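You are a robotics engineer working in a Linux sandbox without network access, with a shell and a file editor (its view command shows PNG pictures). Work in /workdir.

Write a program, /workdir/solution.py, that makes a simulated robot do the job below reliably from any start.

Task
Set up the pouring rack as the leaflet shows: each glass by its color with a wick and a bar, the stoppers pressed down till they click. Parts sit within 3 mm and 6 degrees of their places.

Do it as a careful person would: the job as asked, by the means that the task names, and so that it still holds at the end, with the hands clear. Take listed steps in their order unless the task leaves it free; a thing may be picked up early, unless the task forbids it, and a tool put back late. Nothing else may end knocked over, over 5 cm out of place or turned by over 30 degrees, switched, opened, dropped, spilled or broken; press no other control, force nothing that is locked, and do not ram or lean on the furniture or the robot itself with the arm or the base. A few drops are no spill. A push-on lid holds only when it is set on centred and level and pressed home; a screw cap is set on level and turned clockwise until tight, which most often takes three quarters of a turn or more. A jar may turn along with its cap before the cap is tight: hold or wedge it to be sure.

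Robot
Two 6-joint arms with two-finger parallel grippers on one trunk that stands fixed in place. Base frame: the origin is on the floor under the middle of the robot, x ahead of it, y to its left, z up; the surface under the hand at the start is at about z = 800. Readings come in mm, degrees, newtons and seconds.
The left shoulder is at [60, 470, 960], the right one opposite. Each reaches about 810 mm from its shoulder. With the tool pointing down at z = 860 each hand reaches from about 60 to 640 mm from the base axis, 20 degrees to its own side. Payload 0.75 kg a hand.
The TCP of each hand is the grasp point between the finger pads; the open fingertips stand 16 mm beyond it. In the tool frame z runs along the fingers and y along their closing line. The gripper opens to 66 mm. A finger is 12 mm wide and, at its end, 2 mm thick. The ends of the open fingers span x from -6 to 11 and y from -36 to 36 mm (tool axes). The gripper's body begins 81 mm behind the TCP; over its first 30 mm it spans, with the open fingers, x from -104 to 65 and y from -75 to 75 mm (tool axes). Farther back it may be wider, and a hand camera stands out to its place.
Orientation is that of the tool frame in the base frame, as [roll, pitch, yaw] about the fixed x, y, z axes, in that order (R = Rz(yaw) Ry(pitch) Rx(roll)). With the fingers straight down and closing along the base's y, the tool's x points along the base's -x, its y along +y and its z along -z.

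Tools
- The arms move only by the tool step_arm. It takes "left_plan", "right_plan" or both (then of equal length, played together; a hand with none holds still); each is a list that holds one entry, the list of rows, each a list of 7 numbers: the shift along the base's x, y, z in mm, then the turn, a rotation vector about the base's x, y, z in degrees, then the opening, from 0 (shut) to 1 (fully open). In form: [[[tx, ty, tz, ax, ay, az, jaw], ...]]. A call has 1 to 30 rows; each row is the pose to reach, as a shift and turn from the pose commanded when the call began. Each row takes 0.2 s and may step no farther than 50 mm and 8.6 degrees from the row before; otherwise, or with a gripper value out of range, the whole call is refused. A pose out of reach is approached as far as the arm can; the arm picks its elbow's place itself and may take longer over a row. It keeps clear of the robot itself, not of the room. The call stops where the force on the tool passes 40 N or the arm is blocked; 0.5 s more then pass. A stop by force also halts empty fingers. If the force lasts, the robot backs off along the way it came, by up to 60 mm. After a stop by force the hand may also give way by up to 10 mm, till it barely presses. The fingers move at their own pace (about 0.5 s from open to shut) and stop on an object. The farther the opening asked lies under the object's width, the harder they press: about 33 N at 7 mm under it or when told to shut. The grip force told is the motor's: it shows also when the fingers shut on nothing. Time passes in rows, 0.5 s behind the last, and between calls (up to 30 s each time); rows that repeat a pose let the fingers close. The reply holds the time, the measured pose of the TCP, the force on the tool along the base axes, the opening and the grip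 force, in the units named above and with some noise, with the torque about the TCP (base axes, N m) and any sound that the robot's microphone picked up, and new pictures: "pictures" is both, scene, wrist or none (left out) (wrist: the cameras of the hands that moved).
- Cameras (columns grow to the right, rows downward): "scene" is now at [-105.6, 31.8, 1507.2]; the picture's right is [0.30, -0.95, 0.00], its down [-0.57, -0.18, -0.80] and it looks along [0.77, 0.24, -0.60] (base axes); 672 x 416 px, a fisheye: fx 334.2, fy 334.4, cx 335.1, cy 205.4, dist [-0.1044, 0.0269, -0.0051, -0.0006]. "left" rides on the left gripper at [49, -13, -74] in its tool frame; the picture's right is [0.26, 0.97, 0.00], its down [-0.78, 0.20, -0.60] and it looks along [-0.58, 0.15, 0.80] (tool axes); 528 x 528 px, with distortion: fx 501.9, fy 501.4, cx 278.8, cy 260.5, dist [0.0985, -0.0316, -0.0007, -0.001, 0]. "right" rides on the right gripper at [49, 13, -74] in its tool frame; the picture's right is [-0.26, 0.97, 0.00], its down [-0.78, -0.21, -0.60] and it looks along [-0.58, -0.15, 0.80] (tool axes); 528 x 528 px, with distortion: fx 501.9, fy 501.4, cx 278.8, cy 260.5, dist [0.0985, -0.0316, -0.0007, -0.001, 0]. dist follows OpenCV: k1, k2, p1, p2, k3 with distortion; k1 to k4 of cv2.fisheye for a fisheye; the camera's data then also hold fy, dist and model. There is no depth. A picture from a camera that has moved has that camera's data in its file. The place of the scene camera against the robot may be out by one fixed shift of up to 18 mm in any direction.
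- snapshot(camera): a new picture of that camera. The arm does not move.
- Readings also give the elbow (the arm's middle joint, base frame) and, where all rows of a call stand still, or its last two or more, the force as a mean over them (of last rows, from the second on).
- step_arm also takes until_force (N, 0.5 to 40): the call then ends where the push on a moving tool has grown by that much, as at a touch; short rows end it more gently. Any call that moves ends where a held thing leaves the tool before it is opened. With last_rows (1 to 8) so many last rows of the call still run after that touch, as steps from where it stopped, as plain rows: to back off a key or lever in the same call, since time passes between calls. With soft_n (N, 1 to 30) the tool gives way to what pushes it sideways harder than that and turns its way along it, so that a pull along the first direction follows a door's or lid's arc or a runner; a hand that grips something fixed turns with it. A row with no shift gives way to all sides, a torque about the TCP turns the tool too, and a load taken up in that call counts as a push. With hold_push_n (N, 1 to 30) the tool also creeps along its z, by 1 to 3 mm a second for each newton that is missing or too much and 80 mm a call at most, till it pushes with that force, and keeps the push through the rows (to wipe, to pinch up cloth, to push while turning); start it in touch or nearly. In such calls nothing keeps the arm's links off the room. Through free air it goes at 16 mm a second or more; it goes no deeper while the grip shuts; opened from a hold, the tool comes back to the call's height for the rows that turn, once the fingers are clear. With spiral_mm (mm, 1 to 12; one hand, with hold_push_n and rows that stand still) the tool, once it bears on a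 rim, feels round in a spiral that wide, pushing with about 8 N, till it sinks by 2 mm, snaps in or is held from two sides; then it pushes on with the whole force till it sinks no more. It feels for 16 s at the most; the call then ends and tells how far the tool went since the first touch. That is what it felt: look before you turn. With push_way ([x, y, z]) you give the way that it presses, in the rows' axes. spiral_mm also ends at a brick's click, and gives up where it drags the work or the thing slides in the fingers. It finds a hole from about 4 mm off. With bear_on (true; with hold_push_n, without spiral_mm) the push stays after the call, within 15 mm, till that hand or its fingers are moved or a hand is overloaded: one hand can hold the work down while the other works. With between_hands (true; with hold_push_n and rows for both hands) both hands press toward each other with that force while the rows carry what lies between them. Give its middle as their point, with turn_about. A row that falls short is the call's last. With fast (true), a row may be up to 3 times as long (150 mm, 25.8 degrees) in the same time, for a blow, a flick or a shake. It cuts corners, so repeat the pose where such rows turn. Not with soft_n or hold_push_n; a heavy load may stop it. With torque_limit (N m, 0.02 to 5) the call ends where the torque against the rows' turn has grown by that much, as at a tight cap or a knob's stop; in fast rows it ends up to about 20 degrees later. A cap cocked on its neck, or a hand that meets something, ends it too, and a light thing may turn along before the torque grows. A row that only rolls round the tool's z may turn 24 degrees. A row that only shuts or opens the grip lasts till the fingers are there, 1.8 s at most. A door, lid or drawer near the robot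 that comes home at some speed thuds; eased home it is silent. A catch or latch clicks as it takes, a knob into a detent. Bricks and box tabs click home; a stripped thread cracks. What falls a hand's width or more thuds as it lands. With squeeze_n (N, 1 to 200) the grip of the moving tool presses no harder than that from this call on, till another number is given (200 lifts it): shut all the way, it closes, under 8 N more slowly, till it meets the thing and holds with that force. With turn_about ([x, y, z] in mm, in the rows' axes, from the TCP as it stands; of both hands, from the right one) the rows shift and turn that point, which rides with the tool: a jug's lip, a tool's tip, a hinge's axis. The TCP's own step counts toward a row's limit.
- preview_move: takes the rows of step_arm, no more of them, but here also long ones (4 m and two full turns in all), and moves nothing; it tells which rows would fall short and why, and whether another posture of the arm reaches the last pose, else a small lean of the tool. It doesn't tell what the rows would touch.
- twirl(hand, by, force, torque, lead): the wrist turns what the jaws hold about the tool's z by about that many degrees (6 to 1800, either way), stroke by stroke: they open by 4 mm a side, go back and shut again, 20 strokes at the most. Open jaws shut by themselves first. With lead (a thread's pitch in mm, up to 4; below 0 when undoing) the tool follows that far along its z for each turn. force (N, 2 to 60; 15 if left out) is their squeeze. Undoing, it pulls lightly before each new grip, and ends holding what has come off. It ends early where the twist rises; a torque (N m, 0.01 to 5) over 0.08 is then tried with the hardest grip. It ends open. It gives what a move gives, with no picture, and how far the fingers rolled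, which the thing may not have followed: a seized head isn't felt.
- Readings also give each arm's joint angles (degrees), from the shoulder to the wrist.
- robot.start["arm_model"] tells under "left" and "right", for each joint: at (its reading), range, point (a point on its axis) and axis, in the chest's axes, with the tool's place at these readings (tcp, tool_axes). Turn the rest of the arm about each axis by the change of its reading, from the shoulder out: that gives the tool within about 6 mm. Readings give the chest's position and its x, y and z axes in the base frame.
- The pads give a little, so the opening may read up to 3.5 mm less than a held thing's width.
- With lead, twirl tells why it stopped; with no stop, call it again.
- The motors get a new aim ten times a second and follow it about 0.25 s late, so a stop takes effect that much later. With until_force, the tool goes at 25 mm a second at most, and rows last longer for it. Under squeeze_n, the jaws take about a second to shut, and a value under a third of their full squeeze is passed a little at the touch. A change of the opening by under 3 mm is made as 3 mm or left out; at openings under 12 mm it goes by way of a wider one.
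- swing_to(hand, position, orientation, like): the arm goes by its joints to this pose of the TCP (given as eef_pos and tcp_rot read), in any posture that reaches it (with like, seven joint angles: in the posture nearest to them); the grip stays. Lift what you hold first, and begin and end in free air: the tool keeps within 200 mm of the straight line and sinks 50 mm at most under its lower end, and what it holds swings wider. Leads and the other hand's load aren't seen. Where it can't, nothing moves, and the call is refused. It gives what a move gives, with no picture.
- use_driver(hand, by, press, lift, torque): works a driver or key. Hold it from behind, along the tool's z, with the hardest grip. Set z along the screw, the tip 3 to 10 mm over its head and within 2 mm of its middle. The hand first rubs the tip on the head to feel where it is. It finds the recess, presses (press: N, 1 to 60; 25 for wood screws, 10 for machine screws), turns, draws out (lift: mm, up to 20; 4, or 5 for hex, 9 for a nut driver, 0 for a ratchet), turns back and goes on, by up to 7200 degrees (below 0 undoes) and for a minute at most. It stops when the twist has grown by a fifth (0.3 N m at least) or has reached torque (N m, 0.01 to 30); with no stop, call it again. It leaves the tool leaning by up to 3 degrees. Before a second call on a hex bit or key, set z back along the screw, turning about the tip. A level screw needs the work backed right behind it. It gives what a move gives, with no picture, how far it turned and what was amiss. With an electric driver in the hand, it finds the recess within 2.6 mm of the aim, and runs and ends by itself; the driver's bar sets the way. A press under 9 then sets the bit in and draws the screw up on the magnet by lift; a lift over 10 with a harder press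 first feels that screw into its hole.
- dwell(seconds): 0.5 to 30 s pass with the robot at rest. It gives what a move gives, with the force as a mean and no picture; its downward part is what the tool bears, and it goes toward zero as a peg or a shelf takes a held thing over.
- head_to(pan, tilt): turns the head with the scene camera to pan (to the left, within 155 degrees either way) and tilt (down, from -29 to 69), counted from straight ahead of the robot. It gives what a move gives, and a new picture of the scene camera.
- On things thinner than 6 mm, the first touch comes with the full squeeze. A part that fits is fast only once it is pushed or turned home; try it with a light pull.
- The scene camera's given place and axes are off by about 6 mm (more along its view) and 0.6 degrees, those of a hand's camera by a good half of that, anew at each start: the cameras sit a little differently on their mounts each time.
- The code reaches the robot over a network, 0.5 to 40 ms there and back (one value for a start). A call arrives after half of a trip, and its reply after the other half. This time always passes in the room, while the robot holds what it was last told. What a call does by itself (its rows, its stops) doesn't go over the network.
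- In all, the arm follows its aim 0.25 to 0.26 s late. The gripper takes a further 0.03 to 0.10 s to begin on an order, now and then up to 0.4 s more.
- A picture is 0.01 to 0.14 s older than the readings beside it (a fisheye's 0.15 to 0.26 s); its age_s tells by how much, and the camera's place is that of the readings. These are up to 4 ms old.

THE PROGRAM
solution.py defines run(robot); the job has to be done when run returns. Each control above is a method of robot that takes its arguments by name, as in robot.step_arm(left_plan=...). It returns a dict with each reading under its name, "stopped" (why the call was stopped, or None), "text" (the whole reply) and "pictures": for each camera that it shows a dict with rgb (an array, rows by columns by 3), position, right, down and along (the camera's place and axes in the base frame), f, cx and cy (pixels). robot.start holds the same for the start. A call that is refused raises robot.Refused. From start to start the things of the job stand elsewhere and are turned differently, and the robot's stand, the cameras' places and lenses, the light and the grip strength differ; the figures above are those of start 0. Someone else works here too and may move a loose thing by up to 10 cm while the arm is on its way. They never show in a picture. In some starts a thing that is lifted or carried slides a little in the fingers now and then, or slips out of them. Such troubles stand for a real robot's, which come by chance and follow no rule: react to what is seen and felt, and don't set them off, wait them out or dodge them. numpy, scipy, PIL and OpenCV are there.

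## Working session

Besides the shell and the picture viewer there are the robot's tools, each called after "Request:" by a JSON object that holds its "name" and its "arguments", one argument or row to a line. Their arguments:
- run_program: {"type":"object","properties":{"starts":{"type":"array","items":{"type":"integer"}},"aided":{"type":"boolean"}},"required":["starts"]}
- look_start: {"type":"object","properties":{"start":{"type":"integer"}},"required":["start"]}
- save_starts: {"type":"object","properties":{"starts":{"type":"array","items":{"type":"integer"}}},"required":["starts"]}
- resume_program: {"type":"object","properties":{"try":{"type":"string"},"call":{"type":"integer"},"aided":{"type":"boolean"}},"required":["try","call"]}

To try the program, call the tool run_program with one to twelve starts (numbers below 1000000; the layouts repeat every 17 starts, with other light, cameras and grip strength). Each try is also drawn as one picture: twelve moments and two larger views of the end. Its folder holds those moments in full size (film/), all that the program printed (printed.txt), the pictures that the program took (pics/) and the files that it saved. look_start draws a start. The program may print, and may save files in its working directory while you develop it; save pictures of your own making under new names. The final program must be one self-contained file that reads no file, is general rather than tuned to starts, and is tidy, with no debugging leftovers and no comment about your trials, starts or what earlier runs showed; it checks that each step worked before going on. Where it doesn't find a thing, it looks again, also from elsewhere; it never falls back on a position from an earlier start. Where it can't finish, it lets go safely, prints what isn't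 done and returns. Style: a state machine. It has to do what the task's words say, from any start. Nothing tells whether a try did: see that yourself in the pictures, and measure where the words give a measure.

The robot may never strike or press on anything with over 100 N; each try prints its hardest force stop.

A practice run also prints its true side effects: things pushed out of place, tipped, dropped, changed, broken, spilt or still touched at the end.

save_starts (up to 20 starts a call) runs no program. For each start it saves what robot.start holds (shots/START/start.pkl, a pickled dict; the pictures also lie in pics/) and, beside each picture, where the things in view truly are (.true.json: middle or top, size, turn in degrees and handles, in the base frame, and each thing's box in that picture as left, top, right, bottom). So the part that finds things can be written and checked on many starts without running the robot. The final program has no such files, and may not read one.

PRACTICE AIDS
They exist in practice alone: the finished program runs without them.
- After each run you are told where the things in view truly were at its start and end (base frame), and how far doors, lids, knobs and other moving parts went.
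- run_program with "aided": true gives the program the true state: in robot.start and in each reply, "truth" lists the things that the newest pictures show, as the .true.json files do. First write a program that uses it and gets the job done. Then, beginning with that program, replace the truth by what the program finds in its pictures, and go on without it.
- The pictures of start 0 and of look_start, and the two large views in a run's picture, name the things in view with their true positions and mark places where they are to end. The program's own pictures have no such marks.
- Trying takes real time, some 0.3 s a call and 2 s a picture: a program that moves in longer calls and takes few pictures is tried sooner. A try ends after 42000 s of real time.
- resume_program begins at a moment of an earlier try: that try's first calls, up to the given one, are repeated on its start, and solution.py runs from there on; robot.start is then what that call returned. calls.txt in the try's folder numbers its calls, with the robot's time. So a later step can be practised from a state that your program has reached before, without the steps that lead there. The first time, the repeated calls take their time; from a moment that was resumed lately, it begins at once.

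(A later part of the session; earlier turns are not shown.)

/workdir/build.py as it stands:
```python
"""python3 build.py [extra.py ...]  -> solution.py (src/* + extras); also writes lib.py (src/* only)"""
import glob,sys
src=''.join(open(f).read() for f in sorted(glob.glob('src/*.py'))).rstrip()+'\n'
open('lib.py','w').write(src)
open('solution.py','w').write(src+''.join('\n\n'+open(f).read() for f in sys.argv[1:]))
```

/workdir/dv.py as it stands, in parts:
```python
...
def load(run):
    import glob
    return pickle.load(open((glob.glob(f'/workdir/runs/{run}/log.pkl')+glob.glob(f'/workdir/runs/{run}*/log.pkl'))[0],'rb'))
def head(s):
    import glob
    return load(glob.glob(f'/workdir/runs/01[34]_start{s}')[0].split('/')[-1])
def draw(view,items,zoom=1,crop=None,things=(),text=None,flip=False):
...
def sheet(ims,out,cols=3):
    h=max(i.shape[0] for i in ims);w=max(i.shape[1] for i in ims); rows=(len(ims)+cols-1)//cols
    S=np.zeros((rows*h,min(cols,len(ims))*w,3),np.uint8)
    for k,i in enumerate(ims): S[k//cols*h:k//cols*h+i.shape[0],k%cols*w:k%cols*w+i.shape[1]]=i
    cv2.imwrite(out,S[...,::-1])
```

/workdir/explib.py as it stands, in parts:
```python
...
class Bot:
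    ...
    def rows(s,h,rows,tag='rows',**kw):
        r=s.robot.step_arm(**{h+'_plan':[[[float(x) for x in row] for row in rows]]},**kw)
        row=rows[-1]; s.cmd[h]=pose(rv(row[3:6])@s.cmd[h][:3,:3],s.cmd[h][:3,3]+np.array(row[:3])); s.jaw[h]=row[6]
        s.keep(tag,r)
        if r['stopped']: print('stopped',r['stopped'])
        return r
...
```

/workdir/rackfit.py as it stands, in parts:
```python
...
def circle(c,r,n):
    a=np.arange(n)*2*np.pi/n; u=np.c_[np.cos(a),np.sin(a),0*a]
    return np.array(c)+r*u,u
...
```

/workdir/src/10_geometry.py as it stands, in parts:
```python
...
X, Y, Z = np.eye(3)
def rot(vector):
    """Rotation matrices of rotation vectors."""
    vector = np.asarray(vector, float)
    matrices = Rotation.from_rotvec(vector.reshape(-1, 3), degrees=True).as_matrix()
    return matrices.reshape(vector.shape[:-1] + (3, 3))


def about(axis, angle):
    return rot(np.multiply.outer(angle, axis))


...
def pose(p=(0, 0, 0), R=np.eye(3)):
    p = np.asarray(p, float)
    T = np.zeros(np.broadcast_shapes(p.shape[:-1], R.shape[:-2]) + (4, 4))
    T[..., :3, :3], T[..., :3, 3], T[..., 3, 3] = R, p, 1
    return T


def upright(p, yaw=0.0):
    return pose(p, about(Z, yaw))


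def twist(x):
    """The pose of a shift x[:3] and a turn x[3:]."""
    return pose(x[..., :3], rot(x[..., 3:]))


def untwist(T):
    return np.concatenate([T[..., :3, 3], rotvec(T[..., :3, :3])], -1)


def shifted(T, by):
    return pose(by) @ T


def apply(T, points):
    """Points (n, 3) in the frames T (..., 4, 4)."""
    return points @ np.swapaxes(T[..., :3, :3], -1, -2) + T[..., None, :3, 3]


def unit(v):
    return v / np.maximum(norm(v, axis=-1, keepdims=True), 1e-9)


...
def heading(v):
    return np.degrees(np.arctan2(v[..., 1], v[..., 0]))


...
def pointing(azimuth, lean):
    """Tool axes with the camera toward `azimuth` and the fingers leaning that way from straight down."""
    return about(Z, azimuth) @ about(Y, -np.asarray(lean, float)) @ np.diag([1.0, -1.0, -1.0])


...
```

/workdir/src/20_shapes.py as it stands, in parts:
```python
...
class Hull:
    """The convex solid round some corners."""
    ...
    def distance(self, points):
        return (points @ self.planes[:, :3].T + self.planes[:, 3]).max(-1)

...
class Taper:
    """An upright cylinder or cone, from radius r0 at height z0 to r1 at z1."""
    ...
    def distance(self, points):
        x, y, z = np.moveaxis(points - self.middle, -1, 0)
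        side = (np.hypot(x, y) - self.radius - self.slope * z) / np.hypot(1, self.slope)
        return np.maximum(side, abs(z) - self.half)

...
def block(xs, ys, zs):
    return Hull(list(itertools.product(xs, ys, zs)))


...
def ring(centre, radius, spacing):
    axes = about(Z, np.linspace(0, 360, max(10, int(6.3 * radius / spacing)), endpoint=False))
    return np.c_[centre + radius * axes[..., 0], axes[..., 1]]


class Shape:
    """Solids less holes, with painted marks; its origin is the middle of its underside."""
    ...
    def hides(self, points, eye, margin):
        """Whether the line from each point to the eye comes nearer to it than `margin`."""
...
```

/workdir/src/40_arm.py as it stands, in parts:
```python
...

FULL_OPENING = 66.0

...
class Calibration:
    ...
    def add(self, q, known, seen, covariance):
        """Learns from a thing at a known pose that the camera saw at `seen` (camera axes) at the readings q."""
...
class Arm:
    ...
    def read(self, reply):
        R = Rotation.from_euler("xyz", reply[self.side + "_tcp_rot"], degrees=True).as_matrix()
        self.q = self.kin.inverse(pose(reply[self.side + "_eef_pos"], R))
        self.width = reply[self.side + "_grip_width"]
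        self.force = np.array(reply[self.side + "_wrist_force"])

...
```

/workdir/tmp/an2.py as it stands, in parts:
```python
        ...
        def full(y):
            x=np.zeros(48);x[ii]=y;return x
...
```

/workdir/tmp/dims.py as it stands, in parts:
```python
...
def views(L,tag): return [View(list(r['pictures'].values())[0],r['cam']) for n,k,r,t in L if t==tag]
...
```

View /workdir/tmp/m.png

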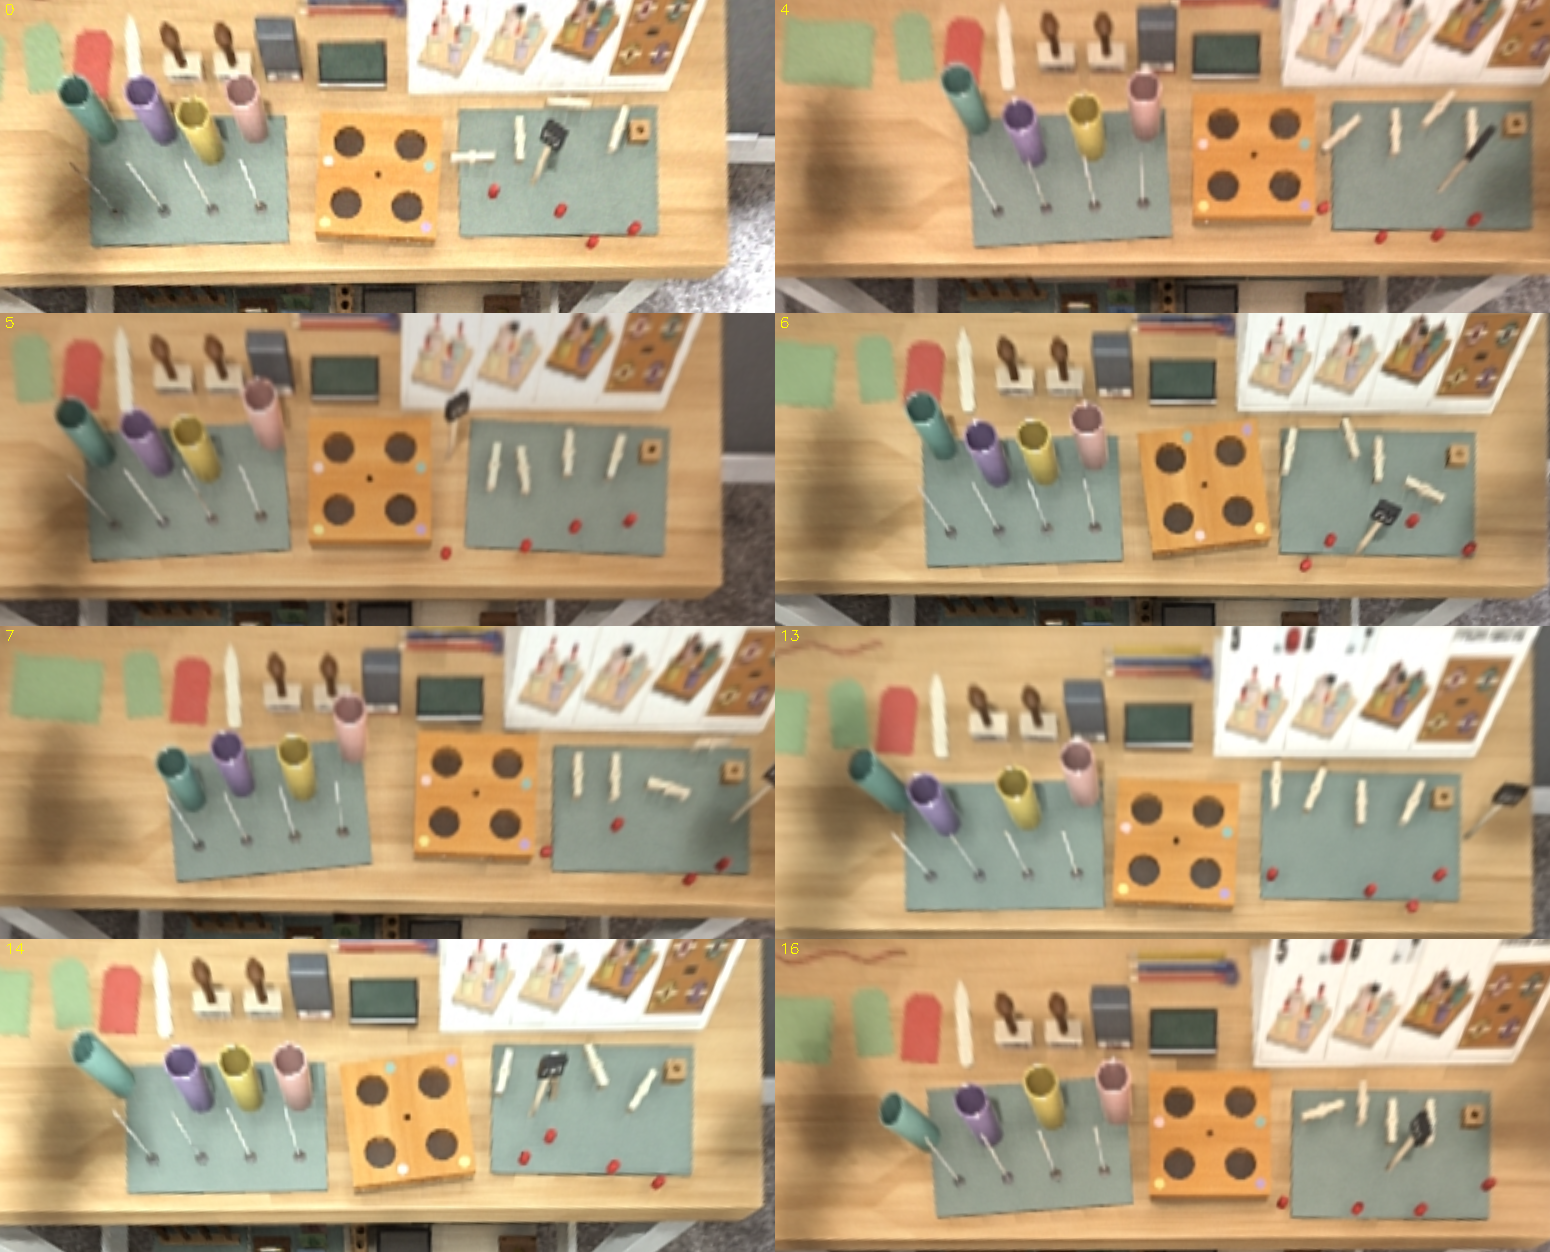

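```bash
cd /workdir && cp -r src tmp/src_ctx3
python3 - <<'E'
import re
p='src/10_geometry.py'; s=open(p).read()
s=s.rstrip()+'''


def doubt(spread, frame=np.eye(4)):
    """The covariance of a pose that may be off by `spread` along and about the axes of a frame fixed to it."""
    R, p = frame[:3, :3], frame[:3, 3]
    carried = np.block([[R, np.radians(np.cross(p, R.T).T)], [0 * R, R]])
    return carried @ np.diag(np.square(spread)) @ carried.T + 1e-5 * np.eye(6)
'''
open(p,'w').write(s)
p='src/20_shapes.py'; s=open(p).read()
s=s.rstrip()+'''

    def gap(self, poses, other, enough):
        """How near it comes to another shape from each of these poses in that one's frame, up to `enough`."""
        back = inv(poses)
        near = np.maximum(other.distance(apply(poses, self.centre[None])[:, 0]) - self.size,
                          self.distance(apply(back, other.centre[None])[:, 0]) - other.size) < enough
        gaps = np.full(len(poses), float(enough))
        if near.any():
            gaps[near] = np.minimum(other.distance(apply(poses[near], self.skin)).min(1),
                                    self.distance(apply(back[near], other.skin)).min(1))
        return np.minimum(gaps, enough)
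'''
s=s.replace('''        return (points @ self.planes[:, :3].T + self.planes[:, 3]).max(-1)''','''        heights = self.planes[:, :3] @ points.reshape(-1, 3).T + self.planes[:, 3:]
        return heights.max(0).reshape(points.shape[:-1])''')
s=s.replace('''        return (points @''','''        return (points @''')
open(p,'w').write(s)
E
cat > src/25_parts.py <<'E'


# ------------------------------------------------------------------------- the set and the hand

TABLE, MAT_THICKNESS, RACK_TOP, RACK_FLOOR = 800.0, 8.0, 28.0, 16.0
GLASS_FLOOR, RIM, WICK_LENGTH, BAR_FEET, BAR_HEIGHT = 7.0, 65.0, 99.0, 5.5, 12.0
SEATS = {"teal": (48, -48), "pink": (48, 48), "purple": (-48, -48), "yellow": (-48, 48)}
DOTS = {"teal": (17, -79), "pink": (17, 79), "purple": (-79, -79), "yellow": (-79, 79)}

RACK = Shape([block((-95, 95), (-95, 95), (0, RACK_TOP))],
             [Taper(RACK_FLOOR, 24.8, RACK_TOP, 24.8, at) for at in SEATS.values()]
             + [Taper(RACK_FLOOR, 5.4, RACK_TOP, 5.4)],
             [ring(np.r_[at, RACK_TOP], 8, 2.5) for at in DOTS.values()], spacing=4)
MAT = Shape([block((-102.5, 102.5), (-160, 160), (0, MAT_THICKNESS))], spacing=7)
HOLDER = Shape([block((-15, 15), (-15, 15), (0, 12))], [Taper(1, 6, 12, 6)])
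LEAFLET = Shape([Hull([(x + back, y, z) for x, z in ((0, 5), (148.5, 262)) for y in (-210, 210) for back in (0, 1)])],
                spacing=12)

# Room that the hands keep out of: the table, all that stands beside and behind the leaflet, and,
# while parts are unaccounted for, the layer that they may stand in.
TABLETOP = Shape([block((0, 1200), (-1200, 1200), (-40, 0))], spacing=600)
BACKGROUND = Shape([block((25, 300), (210, 1000), (0, 95)),
                    Hull([(x, y, z) for x, z in ((0, 0), (180, 310), (400, 310), (400, 0)) for y in (-230, 1000)])],
                   spacing=25)
UNSEEN = Shape([block((0, 1200), (-1200, 1200), (0, 125))], spacing=600)

FULL_OPENING = 66.0
FINGERTIPS = np.array([1.5, 0, 16.5])
HAND = Shape([block((-22, 22), (-75, 75), (-112, -78)), block((-32, 32), (-42, 42), (-235, -100)),
              block((40, 67), (-26, 26), (-95, -70)),
              Hull([(x, y, z) for x, z in ((-25, -95), (-72, -92), (-104, -105), (-108, -150), (-25, -165))
                    for y in (-24, 24)])], spacing=20)


@lru_cache(maxsize=None)
def fingers(opening):
    """The fingers in the tool frame, at an opening in whole mm."""
    blade = [(x, y, 16.5) for x in (-3.5, 6.5) for y in (0, 2)] + \
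            [(x, y, -47) for x in (-16, 23.5) for y in (0, 23)] + [(x, 0, -66) for x in (-19, 12)]
    root = [(x, y, z) for x, z in ((-16, -45), (18, -37), (25, -41), (28, -47), (25, -56), (20, -81), (-22, -81))
            for y in (7, 30)]
    shape = Shape([Hull(np.add(corners, [0, opening / 2, 0]) * [1, side, 1])
                   for corners in (blade, root) for side in (-1, 1)], spacing=20)
    shape.skin = np.vstack([shape.skin, *(solid.corners for solid in shape.solids)])
    return shape


class Grip:
    """A way to hold a part: the fingers lean from its axis and pass `depth` beyond a point of it.

    `fault` is what speaks against it when the part is to be set into the rack.
    """

    def __init__(self, point, depth, lean, width, opening, fault, azimuth=0):
        self.pose = pose(point, pointing(azimuth, lean)) @ pose(depth * Z - FINGERTIPS)
        self.width, self.opening, self.fault = width, opening, fault


class Kind:
    """A kind of part: its turns that leave it alike, how it can rest (upright first) and how it can be held."""

    def __init__(self, name, shape, alike, rests, grips):
        self.name, self.shape, self.grips, self.round = name, shape, grips, alike < 180
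        self.turns = upright(np.zeros(3), np.arange(0, 360, alike))
        rests = [pose(R=rot(turn)) for turn in ((0, 0, 0), *rests)]
        self.rests = [shifted(T, -apply(T, shape.centre[None])[0] * [1, 1, 0] - apply(T, shape.skin).min(0) * Z)
                      for T in rests[1:]]
        self.rests.insert(0, rests[0])


def sine(angle):
    return np.sin(np.radians(angle))


LEANS = (-48, -30, -15, 0, 12, 24, 35, 42, 52)
FLIPS = (-135, -90, 90, 135)

GLASS = Kind("glass", Shape([Taper(1.7, 24, RIM, 25)], [Taper(GLASS_FLOOR, 21, RIM, 21.9)], spacing=2.5),
             15, [(0, 89, 0)],
             [Grip((0, 0, 48), 8.5, lean, 49.5, FULL_OPENING, (lean / 35) ** 2) for lean in LEANS + FLIPS])
WICK = Kind("wick", Shape([Taper(0, 10, 0.6, 10), Taper(0.6, 1.9, 5.7, 1.9), Taper(5.7, 1.3, 94, 1.3),
                           Taper(94, 1.3, WICK_LENGTH, 0.5)], spacing=1.5),
            15, [(0, 95.4, 0)],
            [Grip((0, 0, 88), 8.5, lean, 2.6, 30, (lean / 12) ** 2) for lean in LEANS]
            + [Grip((0, 0, 25), 3, lean, 2.6, 26, np.inf) for lean in (-90, -52, 45, 90)])
BAR = Kind("bar", Shape([block((-34, 34), (-5.5, 5.5), (BAR_FEET, BAR_HEIGHT)), block((-34, -27), (-5.5, 5.5), (0, 6)),
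                         block((27, 34), (-5.5, 5.5), (0, 6)), Taper(BAR_FEET, 8, BAR_HEIGHT, 8)],
                        [Taper(BAR_FEET, 2, BAR_HEIGHT, 2)], spacing=1.3),
           180, [(180, 0, 0)],
           [Grip((-32.5 + lean / 8.75, 0, 3 + lean / 17.5), 0, lean, 11, 26, ((lean - 30) / 25) ** 2)
            for lean in LEANS if lean >= 0]
           + [Grip((-19, 0, 3 + 5 * abs(sine(lean))), 0, lean, 11, 26, np.inf, azimuth)
              for lean in (-30, 0, 35) for azimuth in (0, 180)])
STOPPER = Kind("stopper", Shape([Taper(0, 8, 10.5, 8), Taper(10.5, 8, 15, 5)], [Taper(0, 1.5, 15, 1.5)], spacing=0.8),
               15, [(0, 90, 0), (180, 0, 0)],
               [Grip((3 * sine(lean), 0, 2.6 + 5 * abs(sine(lean))), 0, lean, 16, opening, ((lean - 24) / 25) ** 2)
                for lean in LEANS + FLIPS for opening in (32,)])
MARKER = Kind("marker", Shape([Taper(0, 5, 77, 5), block((-16.8, 16.8), (-5.9, 5.9), (75.7, 98.8))], spacing=1.8),
              180, [(89.3, 0, 0)],
              [Grip((0, 0, 90), 7, lean, width, opening, (lean / 20) ** 2 + azimuth / 90, azimuth)
               for lean in LEANS for width, opening, azimuth in ((11.8, 34, 0), (33.6, 56, 90))])
E
cat > src/30_vision.py <<'E'


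# ------------------------------------------------------------------------------------ vision

def camera_pose(picture):
    u, _, vt = np.linalg.svd(np.c_[picture["right"], picture["down"], picture["along"]])
    return pose(picture["position"], u @ vt)


def sample(image, pixels):
    """The image at pixels (rows, columns, 2)."""
    return cv2.remap(image, pixels.astype(np.float32), None, cv2.INTER_LINEAR, borderMode=cv2.BORDER_REPLICATE)


class Lens:
    """A camera, and the shapes (with poses in its axes) that ride in front of it."""

    def __init__(self, picture, riders=()):
        self.riders, self.size = riders, np.array(picture["rgb"].shape[1::-1])
        self.focal = np.array([picture["f"], picture["fy"]])
        self.middle = np.array([picture["cx"], picture["cy"]])
        self.dist, self.fisheye = np.array(picture["dist"]), picture["model"] == "fisheye"

    def pixels(self, points):
        """Where points given in its axes appear."""
        x, y, z = np.moveaxis(points, -1, 0)
        x, y, k = x / np.maximum(z, 1), y / np.maximum(z, 1), self.dist
        r2 = x * x + y * y + 1e-12
        if self.fisheye:
            angle = np.arctan(r2 ** 0.5)
            scale = angle * np.polyval([*k[::-1], 1], angle ** 2) / r2 ** 0.5
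            return np.stack([x * scale, y * scale], -1) * self.focal + self.middle
        scale = np.polyval([k[4], k[1], k[0], 1], np.minimum(r2, 1.5))
        bent = [x * scale + 2 * k[2] * x * y + k[3] * (r2 + 2 * x * x),
                y * scale + 2 * k[3] * x * y + k[2] * (r2 + 2 * y * y)]
        return np.stack(bent, -1) * self.focal + self.middle

    def shows(self, cameras, points, things=(), border=4):
        """Which points it shows from each of some poses, unhidden by the riders and the things."""
        local = apply(inv(cameras), points)
        pixels = self.pixels(local)
        shown = ((pixels > border) & (pixels < self.size - 1 - border)).all(-1)
        points, eyes = np.broadcast_arrays(points, cameras[..., None, :3, 3])
        for group, targets, origins, margin in ((self.riders, local, 0 * local, 0.6), (things, points, eyes, -0.2)):
            for shape, T in group:
                shown[shown] = ~shape.hides(apply(inv(T), targets[shown]), apply(inv(T), origins[shown]), margin)
        return shown


class View(Lens):
    """A picture and the true pose of its camera."""

    def __init__(self, picture, camera, riders=()):
        super().__init__(picture, riders)
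        self.pose = camera
        self.rgb = cv2.GaussianBlur(picture["rgb"].astype(np.float32), (0, 0), 0.7)
        self.shade = np.log(self.rgb + 25)
        self.light = cv2.GaussianBlur(self.rgb.mean(-1), (0, 0), 5) + 25
        self.grain = max(float(np.median(norm(self.shade[2:] - self.shade[:-2], axis=-1))), 0.015)

    def project(self, points):
        return self.pixels((points - self.pose[:3, 3]) @ self.pose[:3, :3])

    def outline(self, shape, T, things):
        edges = shape.outline(apply(inv(T), self.pose[None, :3, 3])[0])
        return edges[self.shows(self.pose, apply(T, edges[:, :3]), things)]

    def colours(self, points, things):
        """The colours of those points that it shows."""
        pixels = self.project(points[self.shows(self.pose, points, things)]).round().astype(int)
        return self.rgb[pixels[:, 1], pixels[:, 0]]

    def profiles(self, edges, T, offsets):
        """The contrast across each edge at offsets (px) from it, and how far it moves as T is twisted."""
        pixels = self.project(apply(T, edges[:, :3]))
        along = unit(self.project(apply(T, edges[:, :3] + 0.05 * edges[:, 3:])) - pixels)
        across = np.c_[along[:, 1], -along[:, 0]]
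        moved = self.project(apply(T @ twist(0.01 * np.eye(6)), edges[:, :3])) - pixels
        grid = pixels[:, None] + offsets[:, None] * across[:, None]
        steps = [sample(self.rgb, grid + (aside * along + across)[:, None])
                 - sample(self.rgb, grid + (aside * along - across)[:, None]) for aside in (-2, 0, 2)]
        contrast = norm(np.mean(steps, 0), axis=-1) - 0.7 * norm(np.std(steps, 0), axis=-1)
        noise = 3 * self.grain * sample(self.light, pixels[:, None])
        return np.maximum(contrast, 0) / noise, (moved * across).sum(-1).T / 0.01


class Fit:
    """The pose at which a shape's edges match those in some views.

    `prior` is the covariance of the guess. `matched` is the share of the visible edges that were
    found, `count` their number.
    """

    def __init__(self, shape, guess, prior, views, things=()):
        self.pose, self.guess, self.views = guess, guess, views
        self.covariance, self.firmness = prior, inv(prior)
        self.matched, self.count = 0.0, 0
        for stage in (self.search, self.refine):
            self.edges = [view.outline(shape, self.pose, things) for view in views]
            if sum(map(len, self.edges)) < 10:
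                return
            stage()

    def profiles(self, offsets, every=1):
        pairs = [view.profiles(edges[::every], self.pose, offsets)
                 for view, edges in zip(self.views, self.edges) if len(edges)]
        return (np.vstack(column) for column in zip(*pairs))

    def search(self):
        """Narrows a cloud of trial poses down on the best match."""
        draws = np.random.default_rng(0).normal(size=(3000, 6))
        cloud, offsets = self.covariance * 1.7, np.arange(-50.0, 51)
        for _ in range(6):
            contrast, slopes = self.profiles(offsets, sum(map(len, self.edges)) // 200 + 1)
            trials = draws @ np.linalg.cholesky(cloud).T
            shifts = trials @ slopes.T
            blur = np.clip(shifts.std() / 6, 0.7, 4)
            reward = cv2.GaussianBlur(contrast ** 2 / (1 + contrast ** 2), (0, 1), blur)
            scores = reward[np.arange(len(reward)), np.clip(np.rint(shifts) + 50, 0, 100).astype(int)].mean(1)
            strayed = untwist(inv(self.guess) @ self.pose) + trials
            best = trials[np.argsort(np.log(scores + 1e-6) - 0.008 * (strayed @ self.firmness * strayed).sum(1))[-30:]]
            self.pose = self.pose @ twist(best[-8:].mean(0))
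            cloud = np.cov(best.T) + 0.1 * cloud

    def refine(self):
        offsets = np.arange(-5, 5.1, 0.5)
        for window in (2.5, 2.0, 1.5, 1.5):
            contrast, slopes = self.profiles(offsets)
            before, peak, after = contrast[:, :-2], contrast[:, 1:-1], contrast[:, 2:]
            weighted = np.sqrt(peak) * (peak >= np.maximum(before, after)) * np.exp(-0.5 * (offsets[1:-1] / window) ** 2)
            pick = np.arange(len(peak)), weighted.argmax(1)
            before, peak, after = before[pick], peak[pick], after[pick]
            found = offsets[1:-1][pick[1]] + 0.25 * np.clip((before - after) / (before - 2 * peak + after - 1e-6), -1, 1)
            trust = peak ** 2 / (1 + peak ** 2) * (weighted[pick] > 0)
            strayed, step = untwist(inv(self.guess) @ self.pose), np.zeros(6)
            for _ in range(5):
                misses = found - slopes @ step
                weights = trust / (1 + (misses / (0.4 * window)) ** 2) ** 2
                self.covariance = inv(slopes.T * weights @ slopes + self.firmness)
                step = self.covariance @ (slopes.T @ (weights * found) - self.firmness @ strayed)
            self.pose = self.pose @ twist(step)
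        hits = (abs(misses) < 1.2) & (trust > 0.35)
        self.matched, self.count = hits.mean(), int(hits.sum())


def scan(view, shape, levels, centre, reach, yaws, rest=np.eye(4), step=1.5, count=1):
    """Scores and poses, best first, at which the shape's outline from above matches the view.

    The search covers a square that reaches so far from `centre`, with the shape resting on each of the levels.
    """
    face = shape.outline(apply(inv(rest), 1e5 * Z[None])[0])
    points, ways = apply(rest, face[:, :3]), face[:, 3:] @ rest[:3, :3].T
    height = np.median(points[:, 2])
    points, ways = (rows[abs(points[:, 2] - height) < 6] for rows in (points, ways))
    rim = int(norm(points[:, :2], axis=1).max() / step) + 2
    cells = int(reach / step)
    offsets = np.arange(-cells - rim, cells + rim + 1) * step
    ground = np.stack(np.meshgrid(centre[0] + offsets, centre[1] + offsets, 0.0, indexing="ij"), -1)[:, :, 0]
    trials, scores = list(itertools.product(levels, yaws)), []
    for level in levels:
        pixels = view.project(ground + (level + height) * Z)
        flat = sample(view.shade, pixels)
        slope = (cv2.Sobel(flat, cv2.CV_32F, 0, 1) + 1j * cv2.Sobel(flat, cv2.CV_32F, 1, 0)) / 4
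        field = (slope ** 2).sum(-1) / ((abs(slope) ** 2).sum(-1) + (4 * view.grain) ** 2)
        field *= ((pixels > 3) & (pixels < view.size - 4)).all(-1)
        field = cv2.GaussianBlur(np.dstack([field.real, field.imag]).astype(np.float32), (0, 0), 0.6)
        for yaw in yaws:
            R = about(Z, yaw)
            i, j = np.rint((points @ R.T)[:, :2] / step + rim).astype(int).T
            doubled = 2 * np.radians(heading(ways @ R.T) + 90)
            stencil = np.zeros((2 * rim + 1, 2 * rim + 1, 2), np.float32)
            np.add.at(stencil, (i, j), np.c_[np.cos(doubled), np.sin(doubled)] / len(points))
            scores.append(cv2.matchTemplate(field, stencil, cv2.TM_CCORR))
    best, which, poses = np.max(scores, 0), np.argmax(scores, 0), []
    for _ in range(count):
        i, j = np.unravel_index(best.argmax(), best.shape)
        level, yaw = trials[which[i, j]]
        poses.append((best[i, j], upright(ground[i + rim, j + rim] + level * Z, yaw) @ rest))
        cv2.circle(best, (int(j), int(i)), int(0.7 * rim), -1.0, -1)
    return poses
E
sed -i 's/^FULL_OPENING = 66.0$//' src/40_arm.py && python3 build.py && cat > tmp/h2.py <<'E'
import sys; sys.path.insert(0,'/workdir')
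from dv import *
ims=[]
for s in range(17):
    L=head(s); t0=time.time()
    p=L[3][2]['pictures']['scene']; v=View(p,camera_pose(p))
    sc=scan(v,RACK,[800],[400,-50],220,np.arange(0,360,4),step=3)[0]
    f=Fit(RACK,sc[1],doubt([4,4,.1,.1,.1,3]),[v]); rack=f.pose; o=f'{s} rack {sc[0]:.2f} {f.matched:.2f} {untwist(rack)[[0,1,5]].round()}'
    items=[(RACK,rack)]
    for side in (1,-1):
        sc=scan(v,MAT,[800],rack[:2,3]+[0,side*320],130,np.arange(-20,21,2),step=3,count=2)
        f=Fit(MAT,sc[0][1],doubt([4,4,.1,.1,.1,2]),[v]); o+=f' | {sc[0][0]:.2f} {f.matched:.2f} {untwist(f.pose)[[0,1,5]].round()}'; items.append((MAT,f.pose))
    m=f.pose
    f=Fit(LEAFLET,m@pose([130,20,0]),doubt([15,25,.1,.1,1,4]),[v]); o+=f' | leaf {f.matched:.2f} {untwist(inv(m)@f.pose).round()}'; items.append((LEAFLET,f.pose))
    sc=scan(v,HOLDER,[808],m[:2,3],170,[heading(m[:3,0])],step=2,count=2); o+=f' | {sc[0][0]:.2f} {sc[1][0]:.2f} {untwist(inv(m)@sc[0][1])[:2].round()}'
    print(o,'%.1f'%(time.time()-t0))
    if s in (1,4,7,8,9,13): ims.append(draw(v,items,1.3,text=str(s))[60:440,150:])
sheet(ims,'tmp/m.png',2)
E
python3 tmp/h2.py
```

```text
0 rack 0.62 0.88 [407.  15.  -3.] | 0.41 0.59 [369. 319.   1.] | 0.55 0.90 [ 428. -272.    0.] | leaf 0.93 [133.  29.   0.  -0.  -1.   1.] | 0.53 0.29 [  53. -124.] 1.0
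1 rack 0.65 0.94 [338. -85.  -2.] | 0.54 0.71 [354. 189.   0.] | 0.58 0.87 [ 363. -389.   -1.] | leaf 0.78 [142.  41.   0.  -0.  -1.   2.] | 0.46 0.33 [  57. -125.] 0.9
2 rack 0.75 0.94 [391.  32.   0.] | 0.43 0.83 [398. 319.   6.] | 0.64 0.89 [ 393. -289.    4.] | leaf 0.79 [137.  27.   0.  -0.  -1.  -3.] | 0.52 0.38 [  56. -128.] 0.9
3 rack 0.62 0.92 [361.  27.   3.] | 0.38 0.55 [317. 312.   1.] | 0.50 0.83 [ 366. -266.   -0.] | leaf 0.89 [136.  29.   0.  -0.  -1.   1.] | 0.52 0.27 [  57. -126.] 1.0
4 rack 0.67 0.93 [ 437. -141.    1.] | 0.47 0.86 [418. 150.   3.] | 0.57 0.83 [ 437. -431.   -0.] | leaf 0.82 [140.  30.   0.  -0.  -1.   0.] | 0.45 0.31 [  56. -124.] 1.0
5 rack 0.71 0.96 [420.  28.  -0.] | 0.45 0.72 [417. 322.   3.] | 0.67 0.90 [ 423. -287.   -3.] | leaf 0.79 [134.  63.   0.  -0.  -1.   1.] | 0.52 0.33 [  56. -126.] 0.9
6 rack 0.66 0.79 [412. -64.  97.] | 0.52 0.70 [401. 228.   3.] | 0.63 0.64 [ 412. -346.   -1.] | leaf 0.72 [127.  20.  -0.  -0.   0.  -0.] | 0.49 0.31 [  56. -121.] 0.9
7 rack 0.67 0.82 [ 419. -139.   -2.] | 0.52 0.53 [405. 193.   6.] | 0.65 0.72 [ 406. -421.   -1.] | leaf 0.96 [130.  27.  -0.   0.   1.   1.] | 0.50 0.36 [  56. -123.] 0.9
8 rack 0.61 0.89 [402. -28.   2.] | 0.39 0.76 [375. 261.  -4.] | 0.50 0.90 [ 372. -323.    3.] | leaf 0.79 [147.  27.   0.  -0.  -1.  -4.] | 0.52 0.32 [  56. -127.] 0.9
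9 rack 0.69 0.91 [414. -82.   2.] | 0.57 0.69 [400. 218.   0.] | 0.73 0.79 [ 410. -359.   -0.] | leaf 0.96 [131.  27.   0.   0.   0.   0.] | 0.54 0.30 [  56. -124.] 1.0
10 rack 0.62 0.89 [431. -24.   4.] | 0.45 0.72 [413. 282.  -4.] | 0.59 0.87 [ 429. -322.   -0.] | leaf 0.97 [129.  28.  -0.   0.   1.   0.] | 0.42 0.29 [  54. -124.] 1.0
11 rack 0.61 0.96 [397. -42.  -2.] | 0.43 0.72 [417. 242.   3.] | 0.55 0.87 [ 434. -327.   -1.] | leaf 0.76 [125.  38.   0.  -0.  -0.   1.] | 0.32 0.28 [  54. -125.] 0.9
12 rack 0.64 0.97 [440. -38.   2.] | 0.46 0.79 [420. 260.   4.] | 0.67 0.91 [ 425. -323.   -0.] | leaf 0.87 [133.  14.   0.  -0.  -0.  -0.] | 0.50 0.32 [  54. -126.] 0.9
13 rack 0.76 0.98 [344. -21.  -3.] | 0.59 0.77 [351. 254.   1.] | 0.66 0.86 [ 366. -316.   -1.] | leaf 0.80 [135.  28.   0.  -0.  -0.   0.] | 0.54 0.37 [  56. -125.] 0.8
14 rack 0.73 0.98 [400. -30.  97.] | 0.49 0.83 [400. 258.   1.] | 0.67 0.93 [ 429. -326.   -1.] | leaf 0.59 [134.  37.   0.  -0.  -0.  -1.] | 0.52 0.31 [  55. -127.] 0.9
15 rack 0.75 0.98 [447. -30.   0.] | 0.56 0.91 [429. 272.   0.] | 0.63 0.87 [ 447. -319.   -0.] | leaf 0.83 [130.  31.  -0.  -0.  -0.  -0.] | 0.53 0.32 [  56. -126.] 0.8
16 rack 0.73 0.96 [375. -74.   0.] | 0.53 0.79 [370. 214.   4.] | 0.64 0.89 [ 357. -364.   -1.] | leaf 0.87 [150.   9.   0.  -0.  -0.   1.] | 0.57 0.32 [  55. -125.] 0.9
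```

```bash
cd /workdir && cat runs/012_start13/printed.txt | cut -c1-220 | head -50; python3 -c "
import pickle
s=pickle.load(open('shots/0/start.pkl','rb'))
m=s['arm_model']['left']; print(m['at'],m['range']); print([k for k in s])"
```

```text
cannot [ 52.26  56.86  10.85  26.13 110.33  93.23] 6.587481419026891
cannot [-57.08  57.48  11.   -20.58 111.91 -96.  ] 41.34203640224927
cannot [-60.91  59.63  11.13   0.4  125.18  -2.2 ] 1.227021568563731
52 glass [407.59 219.48 808.17  -0.02  -0.05  -0.  ] 0.97
close_in [-0.06 -0.11  1.  ] [-0.2 -0.3  0.4] [0.8 0.6 0.1] [ 0.3 -0.8 -0.5]
width 48.0 moved [-0.16  0.12  0.2   0.    0.   -0.1 ] F [-1.2 -0.8  4.8]
in hand [ 1.38  0.28  0.02 -0.37  0.15 -0.  ] 0.95 168 [0.05 0.05 0.06 0.06 0.05 0.  ] w 48.0
close_in [-0.22 -0.06  1.  ] [ 0.7 -1.1  2.4] [ 0.7  0.4 -0.5] [ 0.8  0.4 -0.4] [-0.6 -0.4  0.2]
descend [-0.9  0.4 -0.9] [-0.6  0.7 -0.8] F [ 1.2 -2.2  1.5]
glass put [ 0.33  0.75 -0.2  -0.02  0.06  0.  ] 0.9661016949152542
79 wick [314.9  138.4  806.9    0.06  -0.16   0.  ] 0.83
close_in [-0.11 -0.05  1.  ] [ 0.2  2.3 -0.9] [ 2.   0.5 -0. ] [-0.8  0.7 -0.6]
width 1.2 moved [-0.18  0.24  0.4  -0.   -0.   -0.  ] F [ 0.5 -0.7  4.5]
in hand [ 2.05 -0.48  1.29  0.48  0.55  0.  ] 0.92 163 [0.19 0.14 0.78 0.71 1.04 0.  ] w 1.6
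close_in [-0.26  0.01  1.  ] [ 1.3 -0.3 -0.4] [0.6 0.6 0.1] [-0.2  0.5  0.2] [-0.5  0.1 -0.1]
103 wick put [ 0.3   1.31 -0.1   0.1  -0.22  0.  ] 0.7911764705882353
111 bar [ 448.86 -238.29  807.45    0.41   -0.    -21.73] 0.88
close_in [0.26 0.13 1.  ] [-1.1  0.3 -1.5] [-0.9  2.3  0.4] [-0.6 -0.4 -0.6]
width 10.1 moved [-0.04 -0.05  0.28 -0.05  0.33 -0.31] F [0.7 0.7 3.5]
in hand [-1.5   1.01 -0.05 -0.47 -0.65  0.4 ] 0.85 80 [0.22 0.11 0.3  0.63 0.95 0.26] w 10.1
126 slip [ 0.18 -0.1  -0.01  0.16 -0.85 -0.2 ]
wick by right [-0.69 -0.59  0.39 -0.14  0.52 -0.  ] 0.4948186528497409 191
close_in [ 0.1  -0.07  1.  ] [-0.6 -4.  -2.9] [ 1.1 -0.3  1. ] [ 0.9  0.2 -1.4] [ 0.1 -0.4  0.5]
descend [-0.5 -0.1  0.1] [-0.4 -0.5  0.3] F [0.6 1.5 2.5]
close_in [0.14 0.02 1.  ] [ 1.7 -0.5  0.6] [ 2.3 -0.5  1.5] [ 1.9 -0.3 -0.6] [ 0.2 -0.1 -1.1]
[0.9 1.5 1.4]
143 bar put [-0.02 -1.16 -0.42  0.64  0.16 -0.18] 0.9310344827586207
150 stopper [ 291.55 -329.12  808.26    0.05   -0.      0.  ] 0.85
close_in [ 0.27 -0.08  1.  ] [ 0.3 -0.1 -1.8] [-1.1 -0.5  0.4] [-1.3 -0.8 -0.4]
width 12.9 moved [-0.16 -0.17  0.12 -0.05  0.01 -0.08] F [ 2.4 -0.1  4. ]
in hand [ 1.08 -0.22 -0.52  0.34  0.46  0.  ] 0.73 58 [0.23 0.2  0.69 0.69 0.9  0.  ] w 12.9
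164 slip [-0.08  0.24 -1.06 -0.12 -1.66  0.  ]
wick by right [ 1.68 -0.63  0.7   0.22  0.02 -0.  ] 0.48214285714285715 81
close_in [ 0.09 -0.08  1.  ] [-1.5 -2.9 -2.6] [-0.1  0.3 -0.2] [-0.3 -0.5 -0.6] [0.7 0.2 0.7]
descend [ 1.7 -0.1  0.1] [ 2.  -1.1  0.5] F [-0.4  0.5  1.6]
close_in [ 0.12 -0.    1.  ] [ 2.3 -1.4  0.4] [ 1.2 -0.5 -0.7] [ 0.4 -0.1  0.2]
175 [0.4 0.9 2.5]
0 [ 0.08 -0.54 -0.85] [1.1 1.1 3.2] 0.9 ['head pan, tilt', 'truth', 'pictures']
1 [-0.37 -1.17 -0.4 ] [0.9 2.5 7.6] 1.4 ['head pan, tilt', 'truth', 'pictures']
2 [ 1.26  0.66 -0.64] [2.4 5.6 4.6] 1.5 ['head pan, tilt', 'truth', 'pictures']
3 [ 0.77  0.01 -0.43] [-3.  -2.9  8.3] 1.4 ['head pan, tilt', 'truth', 'pictures']
4 [ 0.21 -0.46  0.65] [-2.8 -2.9  9.6] 1.2 ['head pan, tilt', 'heard', 'truth', 'pictures']
5 [ 0.54 -0.1   0.65] [0.4 2.2 8.8] 1.1 ['head pan, tilt', 'truth', 'pictures']
6 [ 0.39 -0.1   0.67] [-1.   1.1  9.2] 1.1 ['head pan, tilt', 'truth', 'pictures']
7 [0.77 1.05 0.52] [1.1 2.3 7.6] 0.8 ['head pan, tilt', 'truth', 'pictures']
8 [0.29 0.4  0.87] [-2.5 -3.8 15.9] 0.8 ['head pan, tilt', 'truth', 'pictures']
9 [0.17 0.2  0.88] [-1.6 -1.3 16.2] 0.8 ['head pan, tilt', 'truth', 'pictures']
10 [-0.05  0.48  0.93] [-2.   0.4 18. ] 0.7 ['head pan, tilt', 'truth', 'pictures']
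11 [-0.05  0.48  0.93] [-1.9 -0.1 17.3] 0.7 ['head pan, tilt', 'truth', 'pictures']
12 [0.21 0.68 0.94] [-1.6 -1.8 18. ] 0.7 ['head pan, tilt', 'truth', 'pictures']
[51.48, 14.58, 0.0, 78.91, -0.02, 87.68, 51.3] [[-175.0, 175.0], [-104.0, 70.0], [0.0, 0.0], [2.0, 178.0], [-175.0, 175.0], [-105.0, 126.0], [-175.0, 175.0]]
['stopped', 'text', 'clock', 'left_eef_pos', 'left_tcp_rot', 'left_wrist_force', 'left_wrist_torque', 'left_grip_width', 'left_grasp_force', 'left_joint angles', 'left_elbow', 'right_eef_pos', 'right_tcp_rot', 'right_wrist_force', 'right_wrist_torque', 'right_grip_width', 'right_grasp_force', 'right_joint angles', 'right_elbow', 'chest position', 'chest axes', 'head pan, tilt', 'pictures', 'arm_model']
```

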